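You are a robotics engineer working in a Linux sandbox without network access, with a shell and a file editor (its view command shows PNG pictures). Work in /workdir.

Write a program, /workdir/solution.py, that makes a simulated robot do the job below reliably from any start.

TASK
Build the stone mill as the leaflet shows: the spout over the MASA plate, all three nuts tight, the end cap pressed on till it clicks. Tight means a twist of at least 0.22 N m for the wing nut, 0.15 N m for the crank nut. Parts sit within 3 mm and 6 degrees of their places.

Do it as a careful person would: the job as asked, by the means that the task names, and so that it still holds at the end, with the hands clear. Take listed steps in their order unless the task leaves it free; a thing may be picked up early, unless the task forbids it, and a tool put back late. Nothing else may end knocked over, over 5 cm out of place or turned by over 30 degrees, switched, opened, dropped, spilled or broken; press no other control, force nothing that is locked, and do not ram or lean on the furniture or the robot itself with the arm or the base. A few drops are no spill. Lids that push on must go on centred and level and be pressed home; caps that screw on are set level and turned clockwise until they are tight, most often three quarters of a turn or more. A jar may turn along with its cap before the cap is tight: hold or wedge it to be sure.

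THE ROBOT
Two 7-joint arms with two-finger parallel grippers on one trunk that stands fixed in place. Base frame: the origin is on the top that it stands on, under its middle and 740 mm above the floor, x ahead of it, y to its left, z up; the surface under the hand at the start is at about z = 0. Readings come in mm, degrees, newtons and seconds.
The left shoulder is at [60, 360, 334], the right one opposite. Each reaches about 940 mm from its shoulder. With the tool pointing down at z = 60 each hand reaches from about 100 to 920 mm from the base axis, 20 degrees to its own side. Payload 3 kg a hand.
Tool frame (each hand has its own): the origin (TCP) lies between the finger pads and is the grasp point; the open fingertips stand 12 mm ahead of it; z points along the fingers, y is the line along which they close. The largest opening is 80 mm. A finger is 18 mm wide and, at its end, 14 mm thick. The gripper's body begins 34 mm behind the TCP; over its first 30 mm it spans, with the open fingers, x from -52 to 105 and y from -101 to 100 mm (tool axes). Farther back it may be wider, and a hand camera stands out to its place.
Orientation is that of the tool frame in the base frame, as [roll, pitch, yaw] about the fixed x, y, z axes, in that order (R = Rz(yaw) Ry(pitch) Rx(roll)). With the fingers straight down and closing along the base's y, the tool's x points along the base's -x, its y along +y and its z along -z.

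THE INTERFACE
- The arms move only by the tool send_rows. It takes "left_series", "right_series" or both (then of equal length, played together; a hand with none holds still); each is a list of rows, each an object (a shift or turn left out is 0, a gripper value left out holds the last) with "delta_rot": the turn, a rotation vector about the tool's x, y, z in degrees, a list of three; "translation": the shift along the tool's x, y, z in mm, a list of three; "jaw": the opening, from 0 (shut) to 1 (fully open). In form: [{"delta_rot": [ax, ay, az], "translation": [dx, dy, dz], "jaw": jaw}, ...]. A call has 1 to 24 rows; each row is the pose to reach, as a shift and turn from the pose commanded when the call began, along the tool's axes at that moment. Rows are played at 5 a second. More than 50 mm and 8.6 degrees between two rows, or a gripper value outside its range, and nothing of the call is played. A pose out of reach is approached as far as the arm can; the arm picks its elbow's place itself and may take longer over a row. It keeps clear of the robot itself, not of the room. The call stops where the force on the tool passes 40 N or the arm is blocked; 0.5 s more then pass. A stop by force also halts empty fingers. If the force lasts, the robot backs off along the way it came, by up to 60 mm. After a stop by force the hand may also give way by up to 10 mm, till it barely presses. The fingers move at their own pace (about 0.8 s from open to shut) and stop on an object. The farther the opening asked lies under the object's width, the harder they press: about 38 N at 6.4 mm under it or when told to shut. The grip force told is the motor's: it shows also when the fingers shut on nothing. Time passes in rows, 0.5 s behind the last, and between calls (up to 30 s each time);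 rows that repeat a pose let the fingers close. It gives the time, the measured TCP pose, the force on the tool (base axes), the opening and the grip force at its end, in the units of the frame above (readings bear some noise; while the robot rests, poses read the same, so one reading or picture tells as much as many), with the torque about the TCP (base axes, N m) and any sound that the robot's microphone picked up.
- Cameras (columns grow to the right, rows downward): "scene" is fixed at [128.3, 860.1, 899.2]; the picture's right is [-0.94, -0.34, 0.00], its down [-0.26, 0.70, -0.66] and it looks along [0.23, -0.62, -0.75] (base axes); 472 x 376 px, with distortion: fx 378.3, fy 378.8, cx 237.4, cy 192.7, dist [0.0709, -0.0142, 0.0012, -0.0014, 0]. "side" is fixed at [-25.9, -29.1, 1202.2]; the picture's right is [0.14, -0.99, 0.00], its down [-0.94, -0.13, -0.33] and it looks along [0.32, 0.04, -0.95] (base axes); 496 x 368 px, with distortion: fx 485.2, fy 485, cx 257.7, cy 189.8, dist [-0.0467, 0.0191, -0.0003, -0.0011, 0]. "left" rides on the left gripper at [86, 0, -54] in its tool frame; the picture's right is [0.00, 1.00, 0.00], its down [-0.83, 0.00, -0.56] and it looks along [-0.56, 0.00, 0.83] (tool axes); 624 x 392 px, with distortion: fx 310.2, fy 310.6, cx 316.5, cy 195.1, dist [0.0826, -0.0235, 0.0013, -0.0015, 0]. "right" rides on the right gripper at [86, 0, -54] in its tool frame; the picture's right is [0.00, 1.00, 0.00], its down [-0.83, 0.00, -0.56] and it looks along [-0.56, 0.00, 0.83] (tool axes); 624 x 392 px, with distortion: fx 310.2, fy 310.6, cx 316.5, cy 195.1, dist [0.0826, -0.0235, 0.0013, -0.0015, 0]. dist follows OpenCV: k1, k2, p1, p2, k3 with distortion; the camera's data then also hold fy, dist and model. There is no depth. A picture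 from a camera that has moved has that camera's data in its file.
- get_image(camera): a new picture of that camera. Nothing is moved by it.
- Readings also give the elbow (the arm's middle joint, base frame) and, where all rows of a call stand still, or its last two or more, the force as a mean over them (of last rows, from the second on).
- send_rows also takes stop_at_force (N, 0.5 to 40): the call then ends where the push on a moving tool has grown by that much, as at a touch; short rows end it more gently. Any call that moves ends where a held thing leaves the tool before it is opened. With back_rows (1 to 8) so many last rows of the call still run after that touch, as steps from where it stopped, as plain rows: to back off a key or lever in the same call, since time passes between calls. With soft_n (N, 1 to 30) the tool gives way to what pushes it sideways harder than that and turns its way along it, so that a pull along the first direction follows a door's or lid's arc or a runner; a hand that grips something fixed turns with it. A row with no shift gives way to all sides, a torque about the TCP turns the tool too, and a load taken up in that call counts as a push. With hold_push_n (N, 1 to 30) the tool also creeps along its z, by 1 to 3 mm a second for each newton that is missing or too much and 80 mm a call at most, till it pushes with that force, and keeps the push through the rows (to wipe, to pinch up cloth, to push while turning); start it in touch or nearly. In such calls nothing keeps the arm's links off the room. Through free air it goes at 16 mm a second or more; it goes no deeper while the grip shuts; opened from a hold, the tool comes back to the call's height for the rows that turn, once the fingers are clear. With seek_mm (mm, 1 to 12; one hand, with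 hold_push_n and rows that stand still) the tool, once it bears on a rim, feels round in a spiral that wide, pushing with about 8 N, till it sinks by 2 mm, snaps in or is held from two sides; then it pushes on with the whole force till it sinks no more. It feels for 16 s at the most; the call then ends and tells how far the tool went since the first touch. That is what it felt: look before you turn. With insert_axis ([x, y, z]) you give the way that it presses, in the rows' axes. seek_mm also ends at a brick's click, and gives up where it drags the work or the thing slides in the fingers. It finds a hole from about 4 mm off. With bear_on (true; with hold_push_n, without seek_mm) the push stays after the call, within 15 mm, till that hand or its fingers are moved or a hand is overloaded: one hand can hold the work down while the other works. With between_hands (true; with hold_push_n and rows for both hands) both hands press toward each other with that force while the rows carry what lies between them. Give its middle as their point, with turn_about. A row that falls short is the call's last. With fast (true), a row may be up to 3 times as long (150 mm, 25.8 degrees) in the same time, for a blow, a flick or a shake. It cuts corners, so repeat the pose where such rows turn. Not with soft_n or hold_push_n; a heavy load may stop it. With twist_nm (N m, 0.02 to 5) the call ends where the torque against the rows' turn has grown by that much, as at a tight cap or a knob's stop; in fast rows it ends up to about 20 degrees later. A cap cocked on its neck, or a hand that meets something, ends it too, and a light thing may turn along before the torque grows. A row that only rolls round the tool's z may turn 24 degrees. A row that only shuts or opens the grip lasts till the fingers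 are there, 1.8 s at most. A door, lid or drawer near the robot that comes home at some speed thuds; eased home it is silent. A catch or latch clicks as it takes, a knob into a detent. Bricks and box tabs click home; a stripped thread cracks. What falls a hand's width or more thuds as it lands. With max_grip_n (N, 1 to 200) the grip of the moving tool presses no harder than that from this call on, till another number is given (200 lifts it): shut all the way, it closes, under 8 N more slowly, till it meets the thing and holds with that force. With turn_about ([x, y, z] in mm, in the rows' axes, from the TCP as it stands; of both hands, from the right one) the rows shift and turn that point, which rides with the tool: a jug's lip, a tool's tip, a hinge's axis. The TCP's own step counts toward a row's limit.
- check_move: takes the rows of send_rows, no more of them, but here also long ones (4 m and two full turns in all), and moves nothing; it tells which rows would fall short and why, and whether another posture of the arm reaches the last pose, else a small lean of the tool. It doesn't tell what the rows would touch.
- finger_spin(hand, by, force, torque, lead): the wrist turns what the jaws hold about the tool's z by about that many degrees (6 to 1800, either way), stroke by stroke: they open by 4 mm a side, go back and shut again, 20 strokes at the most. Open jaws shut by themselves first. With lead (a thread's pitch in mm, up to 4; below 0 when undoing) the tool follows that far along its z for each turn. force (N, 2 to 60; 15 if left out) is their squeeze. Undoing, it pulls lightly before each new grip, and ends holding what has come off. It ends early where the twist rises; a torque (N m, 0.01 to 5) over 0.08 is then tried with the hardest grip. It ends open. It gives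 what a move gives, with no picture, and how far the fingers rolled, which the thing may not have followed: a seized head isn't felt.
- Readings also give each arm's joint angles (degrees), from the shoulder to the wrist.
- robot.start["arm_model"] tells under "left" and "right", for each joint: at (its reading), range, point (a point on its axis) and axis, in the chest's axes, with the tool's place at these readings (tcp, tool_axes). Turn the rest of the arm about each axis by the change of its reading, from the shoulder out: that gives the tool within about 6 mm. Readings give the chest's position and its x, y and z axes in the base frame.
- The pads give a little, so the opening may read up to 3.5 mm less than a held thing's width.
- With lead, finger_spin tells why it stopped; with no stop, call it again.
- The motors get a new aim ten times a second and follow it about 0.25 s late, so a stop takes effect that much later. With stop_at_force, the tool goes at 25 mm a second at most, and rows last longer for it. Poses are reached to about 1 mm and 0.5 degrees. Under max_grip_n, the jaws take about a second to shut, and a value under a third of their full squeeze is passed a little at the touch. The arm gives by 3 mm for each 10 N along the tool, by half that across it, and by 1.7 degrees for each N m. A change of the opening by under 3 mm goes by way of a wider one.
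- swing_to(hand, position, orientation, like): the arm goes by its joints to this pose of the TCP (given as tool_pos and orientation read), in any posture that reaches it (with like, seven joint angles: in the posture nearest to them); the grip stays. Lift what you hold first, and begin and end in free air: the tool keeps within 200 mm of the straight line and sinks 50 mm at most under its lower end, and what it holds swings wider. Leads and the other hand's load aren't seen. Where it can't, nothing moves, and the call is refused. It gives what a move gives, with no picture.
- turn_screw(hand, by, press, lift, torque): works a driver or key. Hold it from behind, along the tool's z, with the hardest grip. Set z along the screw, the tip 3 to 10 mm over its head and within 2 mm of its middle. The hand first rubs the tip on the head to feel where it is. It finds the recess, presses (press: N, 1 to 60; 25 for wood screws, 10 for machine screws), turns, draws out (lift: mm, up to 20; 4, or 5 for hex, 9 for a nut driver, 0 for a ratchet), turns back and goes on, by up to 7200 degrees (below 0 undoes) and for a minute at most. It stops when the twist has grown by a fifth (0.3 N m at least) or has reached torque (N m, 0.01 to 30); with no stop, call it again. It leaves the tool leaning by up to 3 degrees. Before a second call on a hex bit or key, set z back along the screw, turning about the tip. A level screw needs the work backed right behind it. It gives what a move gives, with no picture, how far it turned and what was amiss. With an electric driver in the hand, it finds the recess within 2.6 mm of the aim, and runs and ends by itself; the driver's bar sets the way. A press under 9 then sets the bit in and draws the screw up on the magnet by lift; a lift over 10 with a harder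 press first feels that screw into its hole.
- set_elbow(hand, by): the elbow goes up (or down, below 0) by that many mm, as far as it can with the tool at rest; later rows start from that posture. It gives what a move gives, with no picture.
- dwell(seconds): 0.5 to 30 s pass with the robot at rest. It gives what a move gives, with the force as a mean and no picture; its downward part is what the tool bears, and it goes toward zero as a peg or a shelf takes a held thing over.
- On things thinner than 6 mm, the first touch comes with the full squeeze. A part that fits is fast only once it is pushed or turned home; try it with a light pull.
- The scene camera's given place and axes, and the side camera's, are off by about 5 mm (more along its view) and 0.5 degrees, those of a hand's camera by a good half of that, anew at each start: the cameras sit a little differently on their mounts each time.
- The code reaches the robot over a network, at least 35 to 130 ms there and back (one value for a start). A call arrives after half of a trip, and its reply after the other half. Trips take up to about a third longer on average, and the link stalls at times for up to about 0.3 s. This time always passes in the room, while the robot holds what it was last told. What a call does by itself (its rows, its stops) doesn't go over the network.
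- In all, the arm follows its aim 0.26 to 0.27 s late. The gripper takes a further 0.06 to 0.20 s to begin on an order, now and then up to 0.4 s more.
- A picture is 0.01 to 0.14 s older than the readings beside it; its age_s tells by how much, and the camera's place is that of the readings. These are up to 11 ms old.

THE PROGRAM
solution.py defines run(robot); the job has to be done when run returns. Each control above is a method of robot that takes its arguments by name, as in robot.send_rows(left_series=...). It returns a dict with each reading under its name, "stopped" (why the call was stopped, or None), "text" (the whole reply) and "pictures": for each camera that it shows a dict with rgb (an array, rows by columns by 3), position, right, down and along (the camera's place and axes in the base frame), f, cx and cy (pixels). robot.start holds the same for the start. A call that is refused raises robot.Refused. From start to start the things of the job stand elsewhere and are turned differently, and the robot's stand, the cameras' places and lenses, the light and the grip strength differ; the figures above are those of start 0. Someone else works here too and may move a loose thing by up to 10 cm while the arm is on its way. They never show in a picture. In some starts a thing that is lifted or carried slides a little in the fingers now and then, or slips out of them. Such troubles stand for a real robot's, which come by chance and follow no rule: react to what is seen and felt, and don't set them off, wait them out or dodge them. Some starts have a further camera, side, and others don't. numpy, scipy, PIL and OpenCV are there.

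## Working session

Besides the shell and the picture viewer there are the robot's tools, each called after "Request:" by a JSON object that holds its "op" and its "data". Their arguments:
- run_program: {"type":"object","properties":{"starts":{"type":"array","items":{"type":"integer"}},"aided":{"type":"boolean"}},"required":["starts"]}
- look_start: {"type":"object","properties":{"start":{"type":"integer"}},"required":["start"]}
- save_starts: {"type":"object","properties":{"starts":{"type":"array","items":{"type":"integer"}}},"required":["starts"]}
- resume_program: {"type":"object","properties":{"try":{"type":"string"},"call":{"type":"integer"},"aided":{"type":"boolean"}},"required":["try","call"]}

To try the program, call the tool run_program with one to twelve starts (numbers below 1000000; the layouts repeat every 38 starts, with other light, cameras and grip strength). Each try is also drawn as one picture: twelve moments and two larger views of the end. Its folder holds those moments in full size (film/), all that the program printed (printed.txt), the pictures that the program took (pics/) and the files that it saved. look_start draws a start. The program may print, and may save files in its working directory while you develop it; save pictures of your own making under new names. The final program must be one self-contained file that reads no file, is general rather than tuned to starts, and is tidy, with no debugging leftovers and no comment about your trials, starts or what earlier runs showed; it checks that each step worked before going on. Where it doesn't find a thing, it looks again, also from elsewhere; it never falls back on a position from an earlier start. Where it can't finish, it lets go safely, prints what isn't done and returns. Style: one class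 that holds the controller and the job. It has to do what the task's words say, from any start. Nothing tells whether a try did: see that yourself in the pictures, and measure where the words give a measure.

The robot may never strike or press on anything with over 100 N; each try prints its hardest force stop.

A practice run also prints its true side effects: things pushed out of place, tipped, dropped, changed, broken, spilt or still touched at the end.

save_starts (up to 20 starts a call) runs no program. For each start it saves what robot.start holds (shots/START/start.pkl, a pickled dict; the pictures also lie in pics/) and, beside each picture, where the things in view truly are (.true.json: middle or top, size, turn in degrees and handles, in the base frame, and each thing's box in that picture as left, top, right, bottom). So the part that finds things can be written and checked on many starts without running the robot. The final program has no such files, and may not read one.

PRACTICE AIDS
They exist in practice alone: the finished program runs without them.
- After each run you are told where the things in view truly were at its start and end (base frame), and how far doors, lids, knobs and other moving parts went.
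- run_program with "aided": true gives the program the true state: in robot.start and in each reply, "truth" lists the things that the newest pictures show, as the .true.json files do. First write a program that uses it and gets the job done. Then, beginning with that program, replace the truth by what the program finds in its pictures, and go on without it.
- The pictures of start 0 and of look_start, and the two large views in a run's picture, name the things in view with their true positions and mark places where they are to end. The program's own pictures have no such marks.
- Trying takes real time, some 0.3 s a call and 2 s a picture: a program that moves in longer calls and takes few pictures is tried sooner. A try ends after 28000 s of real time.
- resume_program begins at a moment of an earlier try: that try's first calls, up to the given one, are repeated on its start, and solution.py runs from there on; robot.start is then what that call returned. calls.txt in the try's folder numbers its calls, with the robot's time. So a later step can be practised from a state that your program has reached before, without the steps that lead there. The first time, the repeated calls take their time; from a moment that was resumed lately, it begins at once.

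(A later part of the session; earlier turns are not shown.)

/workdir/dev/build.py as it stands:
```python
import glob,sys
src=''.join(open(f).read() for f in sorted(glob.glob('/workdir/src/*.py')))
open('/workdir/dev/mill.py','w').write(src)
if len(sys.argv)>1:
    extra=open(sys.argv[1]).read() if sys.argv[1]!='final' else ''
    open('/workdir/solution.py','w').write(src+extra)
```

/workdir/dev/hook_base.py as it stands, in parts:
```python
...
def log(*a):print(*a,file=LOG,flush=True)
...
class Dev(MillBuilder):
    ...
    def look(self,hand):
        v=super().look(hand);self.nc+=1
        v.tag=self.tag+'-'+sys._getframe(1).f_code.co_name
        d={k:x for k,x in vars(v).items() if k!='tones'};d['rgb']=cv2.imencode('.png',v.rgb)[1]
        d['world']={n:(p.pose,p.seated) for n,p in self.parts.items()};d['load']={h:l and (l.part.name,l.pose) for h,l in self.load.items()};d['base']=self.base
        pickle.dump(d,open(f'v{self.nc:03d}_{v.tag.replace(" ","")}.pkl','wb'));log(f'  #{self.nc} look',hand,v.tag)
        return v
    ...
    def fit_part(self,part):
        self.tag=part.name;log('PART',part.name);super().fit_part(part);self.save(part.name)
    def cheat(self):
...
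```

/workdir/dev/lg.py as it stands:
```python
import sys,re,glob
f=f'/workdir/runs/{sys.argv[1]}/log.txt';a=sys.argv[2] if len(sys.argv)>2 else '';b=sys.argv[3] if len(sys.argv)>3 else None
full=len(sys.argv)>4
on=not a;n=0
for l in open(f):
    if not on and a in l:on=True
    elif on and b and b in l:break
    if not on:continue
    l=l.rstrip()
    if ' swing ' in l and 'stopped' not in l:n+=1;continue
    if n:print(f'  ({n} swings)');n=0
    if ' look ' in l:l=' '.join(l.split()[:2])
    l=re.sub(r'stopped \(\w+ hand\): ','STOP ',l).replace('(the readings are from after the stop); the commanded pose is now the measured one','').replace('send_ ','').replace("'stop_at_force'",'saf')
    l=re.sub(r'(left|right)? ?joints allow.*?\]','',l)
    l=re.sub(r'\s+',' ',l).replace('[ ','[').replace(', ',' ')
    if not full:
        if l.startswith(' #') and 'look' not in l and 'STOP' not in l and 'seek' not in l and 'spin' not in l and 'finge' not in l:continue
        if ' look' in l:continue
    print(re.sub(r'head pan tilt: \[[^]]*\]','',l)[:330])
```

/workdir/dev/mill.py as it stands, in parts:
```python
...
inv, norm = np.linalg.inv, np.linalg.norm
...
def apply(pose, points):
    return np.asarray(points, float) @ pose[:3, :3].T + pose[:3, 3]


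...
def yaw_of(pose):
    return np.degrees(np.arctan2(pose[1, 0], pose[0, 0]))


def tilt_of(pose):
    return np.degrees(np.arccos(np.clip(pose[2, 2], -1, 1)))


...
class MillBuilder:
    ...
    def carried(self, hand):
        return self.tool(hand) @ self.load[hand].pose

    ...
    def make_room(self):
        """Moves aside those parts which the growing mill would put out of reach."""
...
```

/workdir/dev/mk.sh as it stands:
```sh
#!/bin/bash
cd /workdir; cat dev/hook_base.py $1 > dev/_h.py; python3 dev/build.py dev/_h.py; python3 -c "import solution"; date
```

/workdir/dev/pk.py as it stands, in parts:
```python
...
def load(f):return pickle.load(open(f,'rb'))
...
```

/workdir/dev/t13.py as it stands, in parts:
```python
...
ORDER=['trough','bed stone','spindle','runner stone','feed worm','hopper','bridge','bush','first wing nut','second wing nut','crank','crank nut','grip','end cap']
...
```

```bash
cd /workdir; cat src/d_vision.py
```

```text
# ---------------------------------------------------------------- pictures and edges

FINGER = solid(loft([(-36, 20, 9, 12, 0), (-24, 18, 9, 11.5, 0), (-6, 7.5, 8.5, 10, 0), (12, 7, 8, 9.5, 0)]))
OPPONENT = np.array([[0.3, 0.5, 0.2], [0.9, -0.9, 0.0], [0.4, 0.4, -0.8]], np.float32)


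def make_view(picture, opening):
    """A picture with its lens, and the camera's pose as it is told."""
    told = shift(*picture["position"])
    told[:3, :3] = Rotation.from_matrix(np.c_[picture["right"], picture["down"], picture["along"]]).as_matrix()
    rgb = np.ascontiguousarray(picture["rgb"][..., :3])
    return Record(rgb=rgb, told=told, camera=told, tool=told @ inv(MOUNT), opening=opening, tints=None,
                  tones=cv2.GaussianBlur(rgb.astype(np.float32) @ OPPONENT.T, (0, 0), 0.6),
                  focal=np.array([picture["f"], picture.get("fy", picture["f"])], float),
                  centre=np.array([picture["cx"], picture["cy"]], float),
                  lens=np.array(picture.get("dist", np.zeros(5)), float))


def project(view, points):
    """Pixels of points given in the camera's frame."""
    flat = np.clip(points[..., :2] / np.maximum(points[..., 2:], 1), -1.6, 1.6)
    x, y = flat[..., 0], flat[..., 1]
    k1, k2, p1, p2, k3 = view.lens
    r = np.minimum(x * x + y * y, 2)
    gain = 1 + r * (k1 + r * (k2 + r * k3))
    bent = np.stack([x * gain + 2 * p1 * x * y + p2 * (r + 2 * x * x),
                     y * gain + 2 * p2 * x * y + p1 * (r + 2 * y * y)], -1)
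    return bent * view.focal + view.centre


def pixels_of(view, points):
    return project(view, apply(inv(view.camera), points))


def rays_of(view, pixels):
    matrix = np.array([[view.focal[0], 0, view.centre[0]], [0, view.focal[1], view.centre[1]], [0, 0, 1]])
    flat = cv2.undistortPoints(np.asarray(pixels, float).reshape(-1, 1, 2), matrix, view.lens)[:, 0]
    return np.c_[flat, np.ones(len(flat))] @ view.camera[:3, :3].T


def on_level(view, pixels, height):
    """Where the pixels' rays meet the level plane at this height."""
    rays, eye = rays_of(view, pixels), view.camera[:3, 3]
    return eye + rays * ((height - eye[2]) / np.minimum(rays[:, 2:], -1e-3))


def table_points(view):
    """Where each pixel's ray meets the level of the table top."""
    height, width = view.rgb.shape[:2]
    pixels = np.stack(np.meshgrid(np.arange(1.5, width, 4), np.arange(1.5, height, 4)), -1)
    return cv2.resize(on_level(view, pixels, 0).reshape(*pixels.shape[:2], 3), (width, height))


def in_picture(view, pixels, border=3):
    size = np.array(view.rgb.shape[1::-1])
    return ((pixels > border) & (pixels < size - 1 - border)).all(-1)


def sample(image, pixels):
    """The image's values at pixels (n, m, 2)."""
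    maps = pixels.astype(np.float32)
    return cv2.remap(image, maps[..., 0], maps[..., 1], cv2.INTER_LINEAR, borderMode=cv2.BORDER_REPLICATE)


def finger_bodies(tool, opening):
    return [(FINGER, tool @ turn(z=angle) @ shift(opening / 2)) for angle in (90, -90)]


def outline(piece, section, spacing):
    """Points round one section of a loft, with their tangents."""
    z, x, hx, hy, r = section
    if hx == hy == 0:
        angle = np.linspace(0, 2 * np.pi, max(12, int(2 * np.pi * r / spacing)), endpoint=False) + 0.05
        c, s = np.cos(angle), np.sin(angle)
        return np.c_[x + r * c, piece.y + r * s, 0 * c + z], np.c_[-s, c, 0 * c]
    sides = [line((x - hx, piece.y + k * (hy + r), z), (x + hx, piece.y + k * (hy + r), z), spacing) for k in (-1, 1)]
    sides += [line((x + k * (hx + r), piece.y - hy, z), (x + k * (hx + r), piece.y + hy, z), spacing) for k in (-1, 1)]
    return tuple(np.vstack(part) for part in zip(*sides))


def line(start, end, spacing):
    start, end = np.array(start, float), np.array(end, float)
    count = max(1, int(round(norm(end - start) / spacing)))
    shares = (np.arange(count)[:, None] + 0.5) / count
    return start + shares * (end - start), np.tile(unit(end - start), (count, 1))


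def creases(shape):
    """The shape's sharp edges: points, tangents, the normals of both faces and the inner angle."""
    if shape.edges is None:
        pieces = []
        for piece in shape.lofts:
            spacing = np.clip(piece.sections[:, 2:].max() / 8, 1.2, 5)
            pieces += [outline(piece, section, spacing) for section in piece.sections]
            if not piece.sections[:, 4].any():
                for a, b in product((-1, 1), repeat=2):
                    corners = [(x + a * hx, piece.y + b * hy, z) for z, x, hx, hy, _ in piece.sections]
                    pieces += [line(p, q, spacing) for p, q in zip(corners, corners[1:])]
        points, tangents = (np.vstack(part) for part in zip(*pieces))
        across = unit(np.cross(tangents, (0.31, 0.57, 0.76)))
        basis = np.stack([across, np.cross(tangents, across)], 1)

        def direction(angle):
            return np.stack([np.cos(angle), np.sin(angle)], -1) @ basis

        angles = np.arange(60) * np.pi / 30
        inside = distance(shape, points[:, None] + 0.25 * direction(angles[None])) < 0
        begins = inside & ~np.roll(inside, 1, 1)
        first, span = angles[begins.argmax(1)] - np.pi / 60, inside.mean(1) * 2 * np.pi
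        normals = direction(np.c_[first - np.pi / 2, first + span + np.pi / 2])
        keep = (begins.sum(1) == 1) & (np.abs(span - np.pi) > 0.15)
        shape.edges = points[keep], tangents[keep], normals[keep], np.degrees(span[keep])
    return shape.edges


def contours(shape, eye):
    """Points, tangents and normals where the round sides turn away from the eye."""
    found = [np.zeros((3, 0, 3))]
    for piece in shape.lofts:
        if piece.hole or piece.sections[:, 2:4].any():
            continue
        for (z0, x, _, _, r0), (z1, _, _, _, r1) in zip(piece.sections, piece.sections[1:]):
            z, r = line((z0, r0, 0), (z1, r1, 0), np.clip((z1 - z0) / 14, 1.2, 4))[0].T[:2]
            slope, dx, dy = (r1 - r0) / (z1 - z0), eye[0] - x, eye[1] - piece.y
            cosine = (r0 + slope * (eye[2] - z0)) / max(np.hypot(dx, dy), 1e-6)
            for side in (-1, 1) * bool(abs(cosine) < 1):
                angle = np.arctan2(dy, dx) + side * np.arccos(cosine)
                c, s, ones = np.cos(angle), np.sin(angle), np.ones((len(z), 1))
                found.append(np.array([np.c_[x + r * c, piece.y + r * s, z], ones * unit(np.array([slope * c, slope * s, 1])),
                                       ones * unit(np.array([c, s, -slope]))]))
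    points, tangents, normals = np.concatenate(found, 1)
    keep = distance(shape, points + 0.2 * normals) > 0.05
    keep &= distance(shape, points - 0.2 * normals) < 0
    return points[keep], tangents[keep], normals[keep]


def unhidden(points, eye, bodies):
    """Which points the eye sees past the bodies."""
    rays, ranges = unit(eye - points), norm(eye - points, axis=1)
    clear = np.ones(len(points), bool)
    for shape, pose in bodies:
        origin, ray = (points - pose[:3, 3]) @ pose[:3, :3], rays @ pose[:3, :3]
        ends = (np.array([shape.low, shape.high])[:, None] - origin) / np.where(np.abs(ray) < 1e-9, 1e-9, ray)
        gone, last = np.maximum(ends.min(0).max(1), 0.6), np.minimum(ends.max(0).min(1), ranges)
        for _ in range(40):
            going = np.flatnonzero(clear & (gone < last))
            if not len(going):
                break
            gap = distance(shape, origin[going] + gone[going, None] * ray[going])
            clear[going[gap < 0]] = False
            gone[going] += np.maximum(gap, 1.2)
    return clear


def seen_edges(view, shape, seen_as, others=()):
    """Points, tangents and weights of the edges that show of a shape at this pose in the camera's frame."""
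    eye = inv(seen_as)[:3, 3]
    points, tangents, normals, inner = creases(shape)
    facing = (normals * unit(eye - points)[:, None]).sum(-1) > 0.03
    sharpness = np.clip((np.abs(inner - 180) - 25) / 65, 0, 1)
    weights = np.where(inner < 180, np.where(facing.all(1), 0.7 * sharpness, facing.any(1)),
                       0.3 * sharpness * facing.all(1))
    weights = weights * np.where(points[:, 2] < shape.low[2] + 0.1, 0.5, 1)
    more_points, more_tangents, more_normals = contours(shape, eye)
    outward = np.vstack([unit(normals.sum(1)), more_normals])
    points, tangents = np.vstack([points, more_points]), np.vstack([tangents, more_tangents])
    weights = np.r_[weights, np.ones(len(more_points))]
    weights *= np.minimum(1.3 * norm(np.cross(tangents, unit(eye - points)), axis=1), 1)
    keep = (weights > 0.1) & in_picture(view, project(view, apply(seen_as, points)))
    back = inv(view.camera @ seen_as)
    bodies = [(shape, np.eye(4))] + [(other, back @ pose) for other, pose in others]
    keep[keep] = unhidden(points[keep] + 0.3 * outward[keep], eye, bodies)
    return points[keep], tangents[keep], weights[keep]


def edge_pixels(view, points, tangents, seen_as):
    """Pixels of edge points and the unit normals of the edges in the picture."""
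    pixels = project(view, apply(seen_as, points))
    along = unit(project(view, apply(seen_as, points + 0.1 * tangents)) - pixels)
    return pixels, along[..., ::-1] * (1, -1)


def edge_profiles(view, pixels, normals, reach):
    """Offsets along the normals, and how strong an edge of that direction lies at each."""
    offsets = np.arange(-reach - 1, reach + 1.01, 0.5)
    spots = pixels[:, None] + offsets[:, None] * normals[:, None]
    before, middle, after = (sample(view.tones, spots + k * normals[:, None, ::-1] * (1, -1)) for k in (-1, 0, 1))
    tones = (before + middle + after) / 3
    level = ndimage.uniform_filter1d(tones[..., 0], 9, axis=1)[:, 1:-1] + 25
    across = norm(tones[:, 2:] - tones[:, :-2], axis=2)
    return offsets[1:-1], np.maximum(across - 0.25 * norm(after - before, axis=2)[:, 1:-1], 0) / level


def edge_merits(view, pixels, normals, reach):
    """Offsets along the normals, how surely an edge lies at each (0 to 1), and the profiles that tell so."""
    offsets, strength = edge_profiles(view, pixels, normals, reach)
    left, middle, right = strength[:, :-2], strength[:, 1:-1], strength[:, 2:]
    merit = middle ** 2 / (middle ** 2 + 0.04 ** 2) * (middle >= left) * (middle > right)
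    return offsets[1:-1], merit, (left, middle, right)


def nearest_edges(view, pixels, normals, reach):
    """For each pixel the offset of the likeliest edge within reach, and its strength from 0 to 1."""
    offsets, merit, profiles = edge_merits(view, pixels, normals, reach)
    best = (merit * (profiles[1] + 0.1) ** 0.3 * np.exp(-(offsets / (0.8 * reach)) ** 2)).argmax(1)
    a, b, c, merit = (values[np.arange(len(best)), best] for values in (*profiles, merit))
    return offsets[best] + 0.25 * np.clip((c - a) / np.maximum(2 * b - a - c, 1e-6), -1, 1), merit


def search_edges(sights, seen_as, spread):
    """The values, anywhere within the spread, that lay the most edges onto edges: a narrowing random search."""
    random, skip = np.random.default_rng(0), sum(len(sight[1]) for sight in sights) // 400 + 1
    sights = [(view, *(part[::skip] for part in edges)) for view, *edges in sights]
    poses = [seen_as(0.01 * step) for step in np.vstack([0 * spread, np.diag(spread)])]
    lines = [edge_pixels(view, points, tangents, pose) for (view, points, tangents, _), pose in zip(sights, poses[0])]
    slopes = np.hstack([[100 * ((project(sight[0], apply(moved[k], sight[1])) - pixels) * normals).sum(1) for moved in poses[1:]]
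                        for k, (sight, (pixels, normals)) in enumerate(zip(sights, lines))]).astype(np.float32)
    reach = int(np.clip(2.5 * np.percentile(norm(slopes, axis=0), 80), 3, 40))
    merits = [edge_merits(sight[0], *line, reach) for sight, line in zip(sights, lines)]
    merit = np.vstack([m * np.minimum(profiles[1] / 0.25, 1) ** 0.3 for _, m, profiles in merits])
    weights, middle = np.concatenate([sight[3] for sight in sights]), merit.shape[1] // 2
    shape = np.linalg.eigh(slopes * weights @ slopes.T / weights.sum())
    best, step = np.zeros((1, len(spread))), 1e3
    for blur in np.geomspace(max(reach / 9, 1.2), 0.8, 4):
        bell = np.exp(-(np.arange(-int(4 * blur), int(4 * blur) + 1) / (2 * blur)) ** 2)
        near = np.exp(ndimage.grey_dilation(np.log(merit + 1e-3), structure=np.log(bell)[None], mode="constant", cval=-7))
        near = np.pad(near * weights[:, None] / weights.sum(), ((0, 0), (1, 1)))
        sizes = np.minimum(1.1, step / np.sqrt(np.maximum(shape[0], 1e-9)))
        trials = np.vstack([best, best[random.integers(len(best), size=1500)]
                            + random.normal(size=(1500, len(spread))) * sizes @ shape[1].T])
        cells = np.clip(2 * (trials.astype(np.float32) @ slopes) + middle + 1.5, 0, near.shape[1] - 1).astype(np.int32)
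        scores = near.ravel()[cells + near.shape[1] * np.arange(len(near))].sum(1) - (trials ** 2).sum(1) / 100
        best, step = trials[np.argsort(-scores)[:20]], 0.7 * blur
    return best[0] * spread


def fit_edges(sights, seen_as, spread, reaches, start=0.0):
    """Finds the values that lay edges best onto pictures.

    sights holds (view, edge points, tangents, weights); seen_as(values) gives each sight's pose in its
    camera's frame. The values are expected within spread of zero. Returns them with the
    share of each sight's edges that is borne out.
    """
    spread = np.array(spread, float)
    values = np.zeros(len(spread)) + start
    used = [k for k, sight in enumerate(sights) if len(sight[1])]

    def match(reach):
        poses = seen_as(values)
        for k in used:
            view, points, tangents, weights = sights[k]
            pixels, normals = edge_pixels(view, points, tangents, poses[k])
            offsets, merit = nearest_edges(view, pixels, normals, reach)
            yield k, pixels + offsets[:, None] * normals, normals, weights * merit, offsets

    for reach in np.repeat(reaches, 2) if used else ():
        matches = list(match(reach))

        def misses(trial):
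            poses = seen_as(trial)
            return np.concatenate([((project(sights[k][0], apply(poses[k], sights[k][1])) - found) * normals).sum(1)
                                   for k, found, normals, _, _ in matches])

        trust = np.concatenate([m[3] for m in matches])
        miss = misses(values)
        slopes = np.array([misses(values + 0.01 * step) - miss for step in np.eye(len(values))]).T / 0.01
        change = np.zeros(len(values))
        for _ in range(5):
            weight = 0.25 * trust / (1 + ((miss + slopes @ change) / (0.3 * reach)) ** 2) ** 2
            change = -np.linalg.solve(slopes.T @ (weight[:, None] * slopes) + np.diag(spread ** -2.0),
                                      slopes.T @ (weight * miss) + values / spread ** 2)
        values = values + change
    support = np.zeros(len(sights))
    for k, _, _, trust, offsets in match(2):
        support[k] = (trust * np.exp(-(offsets / 0.9) ** 2)).sum() / (sights[k][3].sum() + 1)
    return values, support


def viewpoint(target, away, elevation=90.0, bearing=0.0):
    """The tool pose whose camera looks at the target from so far away, facing along the bearing."""
    facing = turn(z=bearing) @ turn(y=elevation - 55.77) @ DOWN @ MOUNT
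    facing[:3, 3] = np.array(target) - away * facing[:3, 2]
    return facing @ inv(MOUNT)
```

```bash
cd /workdir; cat >> dev/hook_base.py <<'E'
TN={'trough':('masa trough',(-14.5,0,12)),'bed stone':('bed stone',(0,0,15)),'runner stone':('runner stone',(0,0,22)),'feed worm':('feed worm',(0,0,25)),'hopper':('corn hopper',(0,0,27)),'bridge':('mill bridge',(0,0,6)),'bush':('bearing bush',(0,0,11)),'crank':('mill crank',(-37.5,0,37)),'grip':('crank grip',(0,0,27.5)),'wing nut':('wing nut',(0,0,10.5)),'crank nut':('crank nut',(0,0,8)),'end cap':('end cap',(0,0,8)),'spindle':('mill spindle',(0,0,95))}
class Spy:
    def __init__(s,r):s.r=r;s.truth=None
    def __getattr__(s,k):return getattr(s.r,k)
    def get_image(s,**a):
        x=s.r.get_image(**a);s.truth=x.get('truth');return x
def tline(b,part,pose):
    T=getattr(b.robot,'truth',None)
    if not T or pose is None:return ''
    n,c=TN[part.sort];c=apply(pose,c);ts=[t for t in T if t['name']==n]
    if not ts:return f'{part.name}:unseen'
    t=min(ts,key=lambda t:norm(t['centre']-c))
    return f"{part.name}: true-bel{np.array(t['centre'])-c} @{np.array(t['centre'])-b.base[:3,3]} yaw{t['yaw']:.0f}/{yaw_of(pose):.1f} tilt{t['tilt']}/{tilt_of(pose):.1f} z{t['foot_top_z']}"
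def truthlog(b,*names):
    o=[tline(b,l.part,b.carried(h)) for h,l in b.load.items() if l]+[tline(b,b.parts[n],b.parts[n].pose) for n in names]
    if any(o):log('    TRUE',' | '.join(o))
def _wrap(name,after):
    f=getattr(MillBuilder,name)
    def g(self,*a,**k):
        r=f(self,*a,**k);after(self,*a);return r
    setattr(Dev,name,g)
_wrap('sight_mate',lambda b,v:truthlog(b,*[n for n in('spindle','crank') if b.parts[n].seated][-1:]))
_wrap('finish',lambda b,p,*a:truthlog(b,p.name,*['spindle']*(b.parts['spindle'].seated and p.name!='spindle')))
def chain(b,names):
    for n in names:
        p=b.parts[n]
        try:b.fit_part(p)
        except Exception as e:
            log('FAILED',n,repr(e),traceback.format_exc() if not isinstance(e,Trouble) else '');print('FAILED',n,e)
            for h,l in b.load.items():
                if l:b.look(h);truthlog(b)
            return False
    return True
E
cat > dev/h10.py <<'E'
def run(robot):
    b=Dev(Spy(robot));b.cheat()
    if b.s in(6,26):
        b.make_room();chain(b,ORDER)
    else:
        chain(b,['spindle','bridge','bush','first wing nut','second wing nut','crank','crank nut','grip','end cap'])
    print('t',b.state['t'])
E
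dev/mk.sh dev/h10.py; cd dev; export OMP_NUM_THREADS=1 OPENBLAS_NUM_THREADS=1; (python3 t13.py 6 10 20 21 & python3 t13.py 26 22 24 25; wait)
```

```text
26 [385 380] 30s pre inf 4s | trough l-0(2) | bed l-12(5) | spindle FAIL no hand can take | runner l42b(2) | feedwor FAIL no hand can take | hopper l-0(0) | bridge l15(4) | bush l-0(6) | firstwi l40(9)>l-0(2) | secondw l-0(3) | crank l-0(2) | cranknu l40(10)>l-0(3) | grip l-0(1) | endcap l-0(3)
6 [335  30] 39s pre 4 12s | trough r-0(5) | bed l12(4) | spindle l-48b(2) | runner r42b(2) | feedwor r56(6)>r44b(2) | hopper r-0(0) | bridge r-0(1) | bush r-0(6) | firstwi r-0(3) | secondw l40(5)>l-0(2) | crank l-0(3) | cranknu r-0(0) | grip l-0(0) | endcap r-0(2)
22 [335 -20] 42s pre 5 15s | trough FAIL no hand can take | bed l12(4) | spindle l-48b(2) | runner r42b(2) | feedwor l20(3)>l56b(2) | hopper r-0(0) | bridge r-0(1) | bush l-0(4) | firstwi r-0(2) | secondw r-0(2) | crank l20(4) | cranknu l-0(2) | grip l20(1) | endcap r-0(1)
10 [ 385 -120] 48s pre 5 15s | trough l-0(2) | bed l12(4) | spindle l-60b(2) | runner r42b(2) | feedwor l-0(2)>r56b(2) 8s | hopper r-0(0) | bridge r-0(2) | bush l-0(5) | firstwi l-20(4)>l-0(1) | secondw l-0(3) | crank r40(5) | cranknu r-0(0) | grip r-40b(5)>r20(1) | endcap r-0(4)
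24 [385 -20] 40s pre 4 14s | trough r-0(5) | bed l12(4) | spindle l-60b(2) | runner r42b(3) | feedwor l44(6) | hopper r-0(0) | bridge r-0(1) | bush r40(5)>r-0(3) | firstwi FAIL no hand can take | secondw FAIL no hand can take | crank r-0(1) | cranknu r40(4)>r-0(1) | grip l-0(0) | endcap r-0(3)
20 [385 130] 42s pre 3 12s | trough l20(4) | bed l12(4) | spindle l-60b(2) | runner r42b(3) | feedwor l56b(2) | hopper r-0(2) | bridge r-15(2) | bush l-0(3) | firstwi l-0(4) | secondw l20(5)>l-0(2) | crank l-0(4)>r-0(0) | cranknu r-0(1) | grip l-0(0) | endcap l-0(2)
25 [335  30] 51s pre 4 14s | trough l20(4) | bed l12(4) | spindle l-60b(2) | runner r42b(2) | feedwor r56b(7) | hopper r-0(0) | bridge r15(4) | bush r-0(2) | firstwi r-0(5)>r-0(2) | secondw l-0(1) | crank r55b(9)>r-0(1) 9s | cranknu l-0(1) | grip l20(1) | endcap l40(4)>l-0(2)
21 [385 -20] 36s pre 7 13s | trough r-0(4) | bed l12(4) | spindle r-48b(2) | runner r42b(2) | feedwor r44b(2) | hopper r-0(0) | bridge r-0(1) | bush l-0(4) | firstwi l-0(1) | secondw l-20(7)>l-0(2) | crank r-0(1) | cranknu l-0(1) | grip l-0(1) | endcap l-0(0)
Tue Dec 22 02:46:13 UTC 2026
```

```bash
cd /workdir; sed -i 's/if b.s in(6,26)/if b.s in(6,10)/' dev/h10.py; dev/mk.sh dev/h10.py
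```

```text
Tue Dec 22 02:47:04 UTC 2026
```

Request:
{"op": "run_program", "data": {"starts": [6,10,20,21], "aided": true}}

```text
start 6: the program ran to its end; ended at 143 s after 60 calls; force stops 0; side effects: sm trough is still touched; picture: runs/018_start6/film.png
truly, at the start (base frame, mm): masa trough middle [302.0, 272.0, 12.0], turned 162.0 degrees; bed stone middle [491.0, 386.0, 15.0], turned -87.0 degrees; mill spindle middle [189.0, 46.0, 6.0], turned 92.0 degrees; runner stone middle [435.0, -247.0, 22.0], turned -90.0 degrees; feed worm middle [634.0, -176.0, 25.0], turned -170.0 degrees; corn hopper middle [250.0, -209.0, 27.0], turned -95.0 degrees; mill bridge middle [524.0, -356.0, 6.0], turned 0.0 degrees; bearing bush middle [363.0, -406.0, 11.0], turned -145.0 degrees; mill crank middle [100.0, -101.0, 37.0], turned -83.0 degrees; crank grip middle [538.0, 493.0, 28.0], turned -51.0 degrees; wing nut middle [108.0, 154.0, 11.0], turned 97.0 degrees; wing nut middle [261.0, 493.0, 11.0], turned 159.0 degrees; crank nut middle [554.0, -435.0, 8.0], turned -136.0 degrees; end cap middle [231.0, 131.0, 8.0], turned -79.0 degrees; stone mill leaflet middle [550.0, 79.0, 133.0], turned -95.0 degrees; narrow divider middle [365.0, -476.0, 48.0], turned 0.0 degrees
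truly, at the end (base frame, mm): masa trough middle [303.0, 269.0, 70.0], turned 159.0 degrees; bed stone middle [491.0, 386.0, 15.0], turned -87.0 degrees; mill spindle middle [360.0, 455.0, 6.0], turned -165.0 degrees; runner stone middle [435.0, -247.0, 22.0], turned -90.0 degrees; feed worm middle [634.0, -176.0, 25.0], turned -170.0 degrees; corn hopper middle [250.0, -209.0, 27.0], turned -95.0 degrees; mill bridge middle [524.0, -356.0, 6.0], turned 0.0 degrees; bearing bush middle [363.0, -406.0, 11.0], turned -145.0 degrees; mill crank middle [100.0, -101.0, 37.0], turned -83.0 degrees; crank grip middle [538.0, 493.0, 28.0], turned -51.0 degrees; wing nut middle [108.0, 154.0, 11.0], turned 97.0 degrees; wing nut middle [261.0, 493.0, 11.0], turned 159.0 degrees; crank nut middle [554.0, -435.0, 8.0], turned -136.0 degrees; end cap middle [231.0, 131.0, 8.0], turned -79.0 degrees; stone mill leaflet middle [550.0, 79.0, 133.0], turned -95.0 degrees
truly, parts that move: pink mailer right lid wing turns from 90 (shut) to 0 (open) degrees: 0 at the start, 0 to 0 on the way, 0 at the end
FAILED trough there is no free way for the right arm
t 136.9

start 10: the program ran to its end; ended at 281 s after 143 calls; force stops 0; side effects: none; picture: runs/018_start10/film.png
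truly, at the start (base frame, mm): masa trough middle [328.0, 176.0, 12.0], turned -68.0 degrees; bed stone middle [621.0, 220.0, 15.0], turned 88.0 degrees; mill spindle middle [262.0, -119.0, 6.0], turned 89.0 degrees; runner stone middle [421.0, -334.0, 22.0], turned -66.0 degrees; feed worm middle [509.0, -63.0, 25.0], turned 145.0 degrees; corn hopper middle [390.0, -500.0, 27.0], turned -154.0 degrees; mill bridge middle [649.0, -576.0, 6.0], turned 108.0 degrees; bearing bush middle [82.0, -121.0, 11.0], turned -75.0 degrees; mill crank middle [158.0, -491.0, 37.0], turned 162.0 degrees; crank grip middle [384.0, 32.0, 28.0], turned -64.0 degrees; wing nut middle [221.0, -222.0, 11.0], turned 82.0 degrees; wing nut middle [141.0, -82.0, 11.0], turned 98.0 degrees; crank nut middle [545.0, -497.0, 8.0], turned 4.0 degrees; end cap middle [86.0, 71.0, 8.0], turned -8.0 degrees; stone mill leaflet middle [643.0, -158.0, 133.0], turned -90.0 degrees; narrow divider middle [415.0, -626.0, 48.0], turned 0.0 degrees
truly, at the end (base frame, mm): masa trough middle [371.0, -119.0, 30.0], turned -92.0 degrees; bed stone middle [386.0, -119.0, 37.0], turned 0.0 degrees; mill spindle middle [385.0, -120.0, 99.0], turned 175.0 degrees; runner stone middle [453.0, -339.0, 22.0], turned -53.0 degrees; feed worm middle [509.0, -63.0, 25.0], turned 145.0 degrees; corn hopper middle [390.0, -500.0, 27.0], turned -154.0 degrees; mill bridge middle [649.0, -576.0, 6.0], turned 108.0 degrees; bearing bush middle [82.0, -121.0, 11.0], turned -75.0 degrees; mill crank middle [158.0, -491.0, 37.0], turned 162.0 degrees; crank grip middle [384.0, 32.0, 28.0], turned -64.0 degrees; wing nut middle [221.0, -222.0, 11.0], turned 82.0 degrees; wing nut middle [141.0, -82.0, 11.0], turned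 98.0 degrees; crank nut middle [545.0, -497.0, 8.0], turned 4.0 degrees; end cap middle [86.0, 71.0, 8.0], turned -8.0 degrees; stone mill leaflet middle [643.0, -158.0, 133.0], turned -90.0 degrees
FAILED runner stone the runner stone slipped out of the fingers
t 281.0

start 20: the program ran to its end; ended at 246 s after 141 calls; force stops 1, the hardest at 40 N; side effects: sm wing0 is still touched; picture: runs/018_start20/film.png
truly, at the start (base frame, mm): masa trough middle [276.0, 457.0, 12.0], turned -81.0 degrees; bed stone middle [631.0, 548.0, 15.0], turned -96.0 degrees; mill spindle middle [213.0, 73.0, 6.0], turned 60.0 degrees; runner stone middle [610.0, -152.0, 22.0], turned -174.0 degrees; feed worm middle [501.0, -58.0, 25.0], turned -98.0 degrees; corn hopper middle [215.0, -276.0, 27.0], turned -57.0 degrees; mill bridge middle [558.0, -281.0, 6.0], turned -2.0 degrees; bearing bush middle [291.0, -146.0, 11.0], turned 172.0 degrees; mill crank middle [334.0, -84.0, 37.0], turned 175.0 degrees; crank grip middle [536.0, 468.0, 28.0], turned 108.0 degrees; wing nut middle [480.0, 335.0, 11.0], turned 178.0 degrees; wing nut middle [499.0, 399.0, 11.0], turned -125.0 degrees; crank nut middle [501.0, -159.0, 8.0], turned -14.0 degrees; end cap middle [449.0, 297.0, 8.0], turned -70.0 degrees; stone mill leaflet middle [643.0, 167.0, 133.0], turned -92.0 degrees; narrow divider middle [415.0, -376.0, 48.0], turned 0.0 degrees
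truly, at the end (base frame, mm): masa trough middle [276.0, 457.0, 12.0], turned -81.0 degrees; bed stone middle [631.0, 548.0, 15.0], turned -96.0 degrees; mill spindle middle [385.0, 130.0, 99.0], turned -175.0 degrees; runner stone middle [610.0, -152.0, 22.0], turned -174.0 degrees; feed worm middle [501.0, -58.0, 25.0], turned -98.0 degrees; corn hopper middle [215.0, -276.0, 27.0], turned -57.0 degrees; mill bridge middle [385.0, 129.0, 146.0], turned -90.0 degrees; bearing bush middle [386.0, 129.0, 151.0], turned 164.0 degrees; mill crank middle [334.0, -84.0, 37.0], turned 175.0 degrees; crank grip middle [536.0, 468.0, 28.0], turned 108.0 degrees; wing nut middle [385.0, 242.0, 170.0], turned 88.0 degrees; wing nut middle [499.0, 399.0, 11.0], turned -125.0 degrees; end cap middle [449.0, 297.0, 8.0], turned -70.0 degrees; stone mill leaflet middle [643.0, 167.0, 133.0], turned -92.0 degrees
FAILED first wing nut the first wing nut slipped out of the fingers
t 245.9

start 21: the program ran to its end; ended at 125 s after 68 calls; force stops 0; side effects: sm bridge is still touched; picture: runs/018_start21/film.png
truly, at the start (base frame, mm): masa trough middle [279.0, 289.0, 12.0], turned -92.0 degrees; bed stone middle [595.0, 394.0, 15.0], turned -153.0 degrees; mill spindle middle [239.0, 45.0, 6.0], turned 95.0 degrees; runner stone middle [517.0, -290.0, 22.0], turned -90.0 degrees; feed worm middle [587.0, -480.0, 25.0], turned 16.0 degrees; corn hopper middle [313.0, -354.0, 27.0], turned -69.0 degrees; mill bridge middle [582.0, -391.0, 6.0], turned -177.0 degrees; bearing bush middle [288.0, -224.0, 11.0], turned 10.0 degrees; mill crank middle [147.0, 101.0, 37.0], turned 78.0 degrees; crank grip middle [446.0, 360.0, 28.0], turned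 91.0 degrees; wing nut middle [481.0, 269.0, 11.0], turned -49.0 degrees; wing nut middle [396.0, 141.0, 11.0], turned 173.0 degrees; crank nut middle [125.0, -151.0, 8.0], turned -110.0 degrees; end cap middle [555.0, 285.0, 8.0], turned 42.0 degrees; stone mill leaflet middle [607.0, -5.0, 133.0], turned -85.0 degrees; narrow divider middle [415.0, -526.0, 48.0], turned 0.0 degrees
truly, at the end (base frame, mm): masa trough middle [279.0, 289.0, 12.0], turned -92.0 degrees; bed stone middle [595.0, 394.0, 15.0], turned -153.0 degrees; mill spindle middle [460.0, -26.0, 24.0], turned -161.0 degrees; runner stone middle [517.0, -290.0, 22.0], turned -90.0 degrees; feed worm middle [587.0, -480.0, 25.0], turned 16.0 degrees; corn hopper middle [313.0, -354.0, 27.0], turned -69.0 degrees; mill bridge middle [584.0, -391.0, 228.0], turned -90.0 degrees; bearing bush middle [288.0, -224.0, 11.0], turned 10.0 degrees; mill crank middle [147.0, 101.0, 37.0], turned 78.0 degrees; crank grip middle [446.0, 360.0, 28.0], turned 91.0 degrees; wing nut middle [481.0, 269.0, 11.0], turned -49.0 degrees; wing nut middle [396.0, 141.0, 11.0], turned 173.0 degrees; crank nut middle [125.0, -151.0, 8.0], turned -110.0 degrees; end cap middle [555.0, 285.0, 8.0], turned 42.0 degrees; narrow divider middle [415.0, -526.0, 48.0], turned 0.0 degrees; wide divider middle [415.0, -574.0, 48.0], turned 0.0 degrees
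FAILED bridge the bridge is nowhere to be seen
t 124.4
```

```bash
cd /workdir; python3 dev/lg.py 018_start10 "CAL" | cut -c1-230
```

```text
CAL [385.1 -119.6] 0.12661314806920923 [array([0.1 1.8 -3.4 0.1 0.3 -0. ]) array([-3.1 3.7 -5.2 0.2 0.  -0.2])]
CHECKPOINT cheat 18
 room spindle inf 2.79
  (6 swings)
 confirm [-0.0 0.68 -0.25 0.16 -0.0 0.0] 0.51
 confirm [-1.05 0.08 -0.11 -0.01 -0.0 0.0] 0.6
 confirm [-0.0 0.02 0.17 -0.04 -0.0 0.0] 0.6
 grasp [-0.21 -0.25 1.1 0.09 -0.08 -0.16] [-0.02 -0.0 0.05 -0.02 -0.1 -0.02] 11.5
  (4 swings)
 slid [0.04 -0.08 0.04 0.04 -0.01 -0.23] 0.4 [-1.43 0.11 3.79 -0.23 -4.03 0.09] 0.68 0.72
 confirm [-0.0 0.34 -2.11 0.0 -0.0 -0.0] 0.56
 room runner stone 0.24 0.26
 room feed worm 0.33 0.07
 room first wing nut 3.1 3.02
 room second wing nut 0.43 0.35
 room grip 1.86 1.71
PART trough
 plan trough left True 2.36 [67.64 39.05 19.85 10.47 18.13 -59.37]
  (1 swings)
 confirm [0.41 0.67 0.0 0.0 0.0 -0.29] 0.34
 confirm [0.22 0.06 1.82 -0.0 0.0 0.13] 0.67
 confirm [-0.68 1.65 -0.0 0.0 0.0 -0.96] 0.61
 grasp [0.58 0.81 0.22 -0.16 0.21 1.04] [-0.03 -0.01 0.03 -0.01 0.02 -0.01] 3.9
  (6 swings)
 drift [-0.67 0.25 1.1 0.0 0.01 -0.03] 0.73
 slid [0.06 0.02 0.05 -0.08 -0.08 0.3] 0.63 [-0.48 -0.05 0.46 -0.12 0.53 0.65] 0.68 0.72
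 TRUE trough: true-bel[-0.8 -0.4 -0.5] @[-15.1 3.6 60. ] yaw-93/-1.3 tilt1/0.3 z[45.0 74.0]
 drift [-0.42 0.02 0.89 -0.0 0.01 -0.03] 0.73
 slid [-0.04 -0.01 0.0 -0.03 -0.02 0.03] 0.65 [-0.68 -0.1 0.01 -0.07 -0.04 0.5] 0.7 0.72
 TRUE trough: true-bel[-0.7 0.2 -1.5] @[-15.1 0.6 49. ] yaw-91/0.0 tilt1/0.1 z[36.0 63.0]
 felt 0 11.08 [0.0 0.0 0.0] [0.33 0.4] [0.5 -1.6 -1.3]
 felt 0 1.76 [0.0 0.0 0.0] [0.62 0.13] [1.5 0.1 1.9]
 felt 0 1.99 [0.0 0.0 0.0] [0.6 0.1] [-0.7 -0.2 0.3]
 felt 1 2.13 [0.0 0.0 0.0] [0.23 -0.06] [0.9 -0.8 0.1]
 felt 2 1.93 [0.0 0.0 0.0] [0.07 0.17] [0.5 1.0 0.6]
 felt 3 1.81 [0.0 0.0 0.0] [0.61 0.17] [0.3 -0.8 -1.3]
 felt 4 1.42 [-0.09 -0.31 -0.87] [0.32 0.15] [-0.3 2.0 2.8]
 seated at [0.32 0.15 19.42 -0.03 -0.17 -0.84]
 drift [-0.47 0.27 0.52 0.02 0.0 -0.01] 0.74
 lies at [0.17 0.23 18.64 -0.11 0.12 -1.63] 0.8
 TRUE trough: true-bel[0.2 -0. -0.7] @[-14.1 0.6 30. ] yaw-92/-1.5 tilt0/0.2 z[18.0 42.0]
CHECKPOINT trough 71
PART bed stone
 plan bed stone left True 4.04 [35.5 -0.0 28.11 9.42 9.42 -89.64]
  (4 swings)
 confirm [0.67 0.42 0.0 -0.0 0.0 0.05] 0.62
 confirm [-0.02 0.02 0.69 -0.0 0.0 -0.13] 0.67
 confirm [-0.72 0.33 0.0 0.0 0.0 -0.11] 0.57
 grasp [-0.24 -0.15 0.5 -0.02 -0.06 -0.13] [0.01 0.03 -0.12 0.04 0.05 0.05] 37.6
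  (4 swings)
 drift [-0.48 -0.02 -0.03 -0.0 0.01 -0.0] 0.61
 slid [-0.01 -0.06 -0.06 0.01 -0.09 0.04] 0.67 [-0.06 -0.04 -0.14 0.11 -0.34 0.28] 0.69 0.66
 TRUE bed stone: true-bel[-0.3 -0. -0.7] @[-0.1 0.6 71. ] yaw0/0.4 tilt0/0.4 z[56.0 86.0]
 drift [-0.0 0.07 -0.03 0.0 -0.0 -0.0] 0.71
 slid [-0.0 -0.01 -0.03 -0.04 -0.03 0.02] 0.7 [-0.0 -0.02 -0.13 -0.14 -0.13 0.08] 0.71 0.66
 TRUE bed stone: true-bel[0.3 0.1 -0.8] @[-0.1 0.6 61. ] yaw0/0.3 tilt0/0.3 z[46.0 77.0]
 felt 0 9.88 [0.0 0.0 0.0] [0.42 0.08] [0.9 -0.1 -3.5]
 felt 0 9.88 [0.0 0.0 0.0] [0.42 0.08] [0.2 -1.2 -3.5]
 felt 1 2.93 [0.0 0.0 0.0] [0.01 0.81] [-0.9 -1.5 -5.2]
 felt 0 1.03 [0.0 0.0 0.0] [-0.09 0.66] [-1.1 -1.1 -4.1]
 seated at [-0.09 0.66 22.53 -0.06 -0.07 0.04]
 drift [-0.44 0.11 0.93 0.01 0.01 -0.01] 0.7
 lies at [0.44 0.43 21.59 -0.08 -0.04 -0.21] 0.83
 TRUE bed stone: true-bel[0.5 0.1 0.4] @[0.9 0.6 37. ] yaw0/-0.1 tilt0/0.1 z[22.0 52.0]
CHECKPOINT bed stone 99
PART spindle
 plan spindle left True 2.08 [9.89 -0.0 108.0 90.0 -0.0 155.88]
  (3 swings)
 confirm [-0.0 0.47 0.9 0.15 -0.0 0.0] 0.64
 confirm [-0.27 0.04 0.02 0.01 -0.0 0.0] 0.57
 confirm [0.0 0.14 -0.12 -0.22 0.0 -0.0] 0.43
 grasp [0.11 -0.09 0.52 -0.08 0.1 0.07] [0.04 -0.01 0.03 0.01 0.03 0.01] 11.5
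  (6 swings)
 drift [0.1 0.04 0.25 0.01 -0.0 -0.0] 0.6
 slid [0.03 0.03 -0.04 0.03 0.08 -0.09] 0.68 [0.57 0.02 -0.8 0.01 0.97 -0.05] 0.75 0.51
 TRUE spindle: true-bel[1.8 -0.6 0.6] @[0.9 0.6 161. ] yaw175/-4.7 tilt0/0.3 z[66.0 256.0]
 drift [0.17 0.2 -0.1 0.0 -0.01 -0.0] 0.59
 slid [0.04 0.02 -0.03 0.02 0.09 -0.05] 0.7 [0.09 0.0 0.03 0.04 1.84 0.08] 0.76 0.51
 TRUE spindle: true-bel[1.6 -0.1 0.3] @[1.9 0.6 153. ] yaw175/-4.6 tilt0/0.0 z[57.0 248.0]
 felt 0 24.9 [0.0 0.0 0.0] [-0.69 0.66] [-0.9 -0.8 -1.9]
 felt 0 13.7 [0.0 0.0 0.0] [-0.68 0.37] [-0.4 1.3 -1.3]
 felt 0 2.1 [0.0 0.0 0.0] [-0.98 0.47] [-1.4 0.2 -0.8]
 felt 0 0.62 [0.0 0.0 0.0] [-0.96 0.27] [-1.3 0.8 2.6]
 seated at [-0.96 0.28 4.62 0.08 0.24 -4.75]
 drift [0.17 0.15 -0.19 -0.0 -0.0 -0.0] 0.65
 lies at [0.02 0.5 3.91 0.12 -0.18 -4.92] 0.66
 TRUE spindle: true-bel[0.2 -0.7 0.1] @[-0.1 -0.4 99. ] yaw175/-4.8 tilt0/0.2 z[4.0 195.0]
CHECKPOINT spindle 128
PART runner stone
 plan runner stone right True 2.33 [0.0 0.0 43.94 -1.83 41.97 4.77]
  (6 swings)
 confirm [-0.14 0.94 0.0 -0.0 -0.0 0.12] 0.64
 confirm [-0.22 -0.17 0.61 0.0 -0.0 -0.13] 0.53
 confirm [-0.04 -0.34 -0.0 0.0 -0.0 -0.36] 0.53
 grasp [-0.16 -0.02 0.21 -0.04 0.18 0.26] [-0.12 -0.01 0.05 -0.01 0.07 -0.02] 51.4
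 #143 281.0 swing r like[2.5 -13. 0.6 117.3 2.8 78.3 21. ] q[1.8 -13.2 1.3 117.2 2.9 78.4 20.9] -> [538.5 -324.1 437.5] [178.5 -3.2 161.6] F[-0.3 -0.7 -0.4] M[0.01 0.0 0.0] o0.3 g30.7 STOP the held thing left the tool; the command
FAILED runner stone RuntimeError('the runner stone slipped out of the fingers')
```

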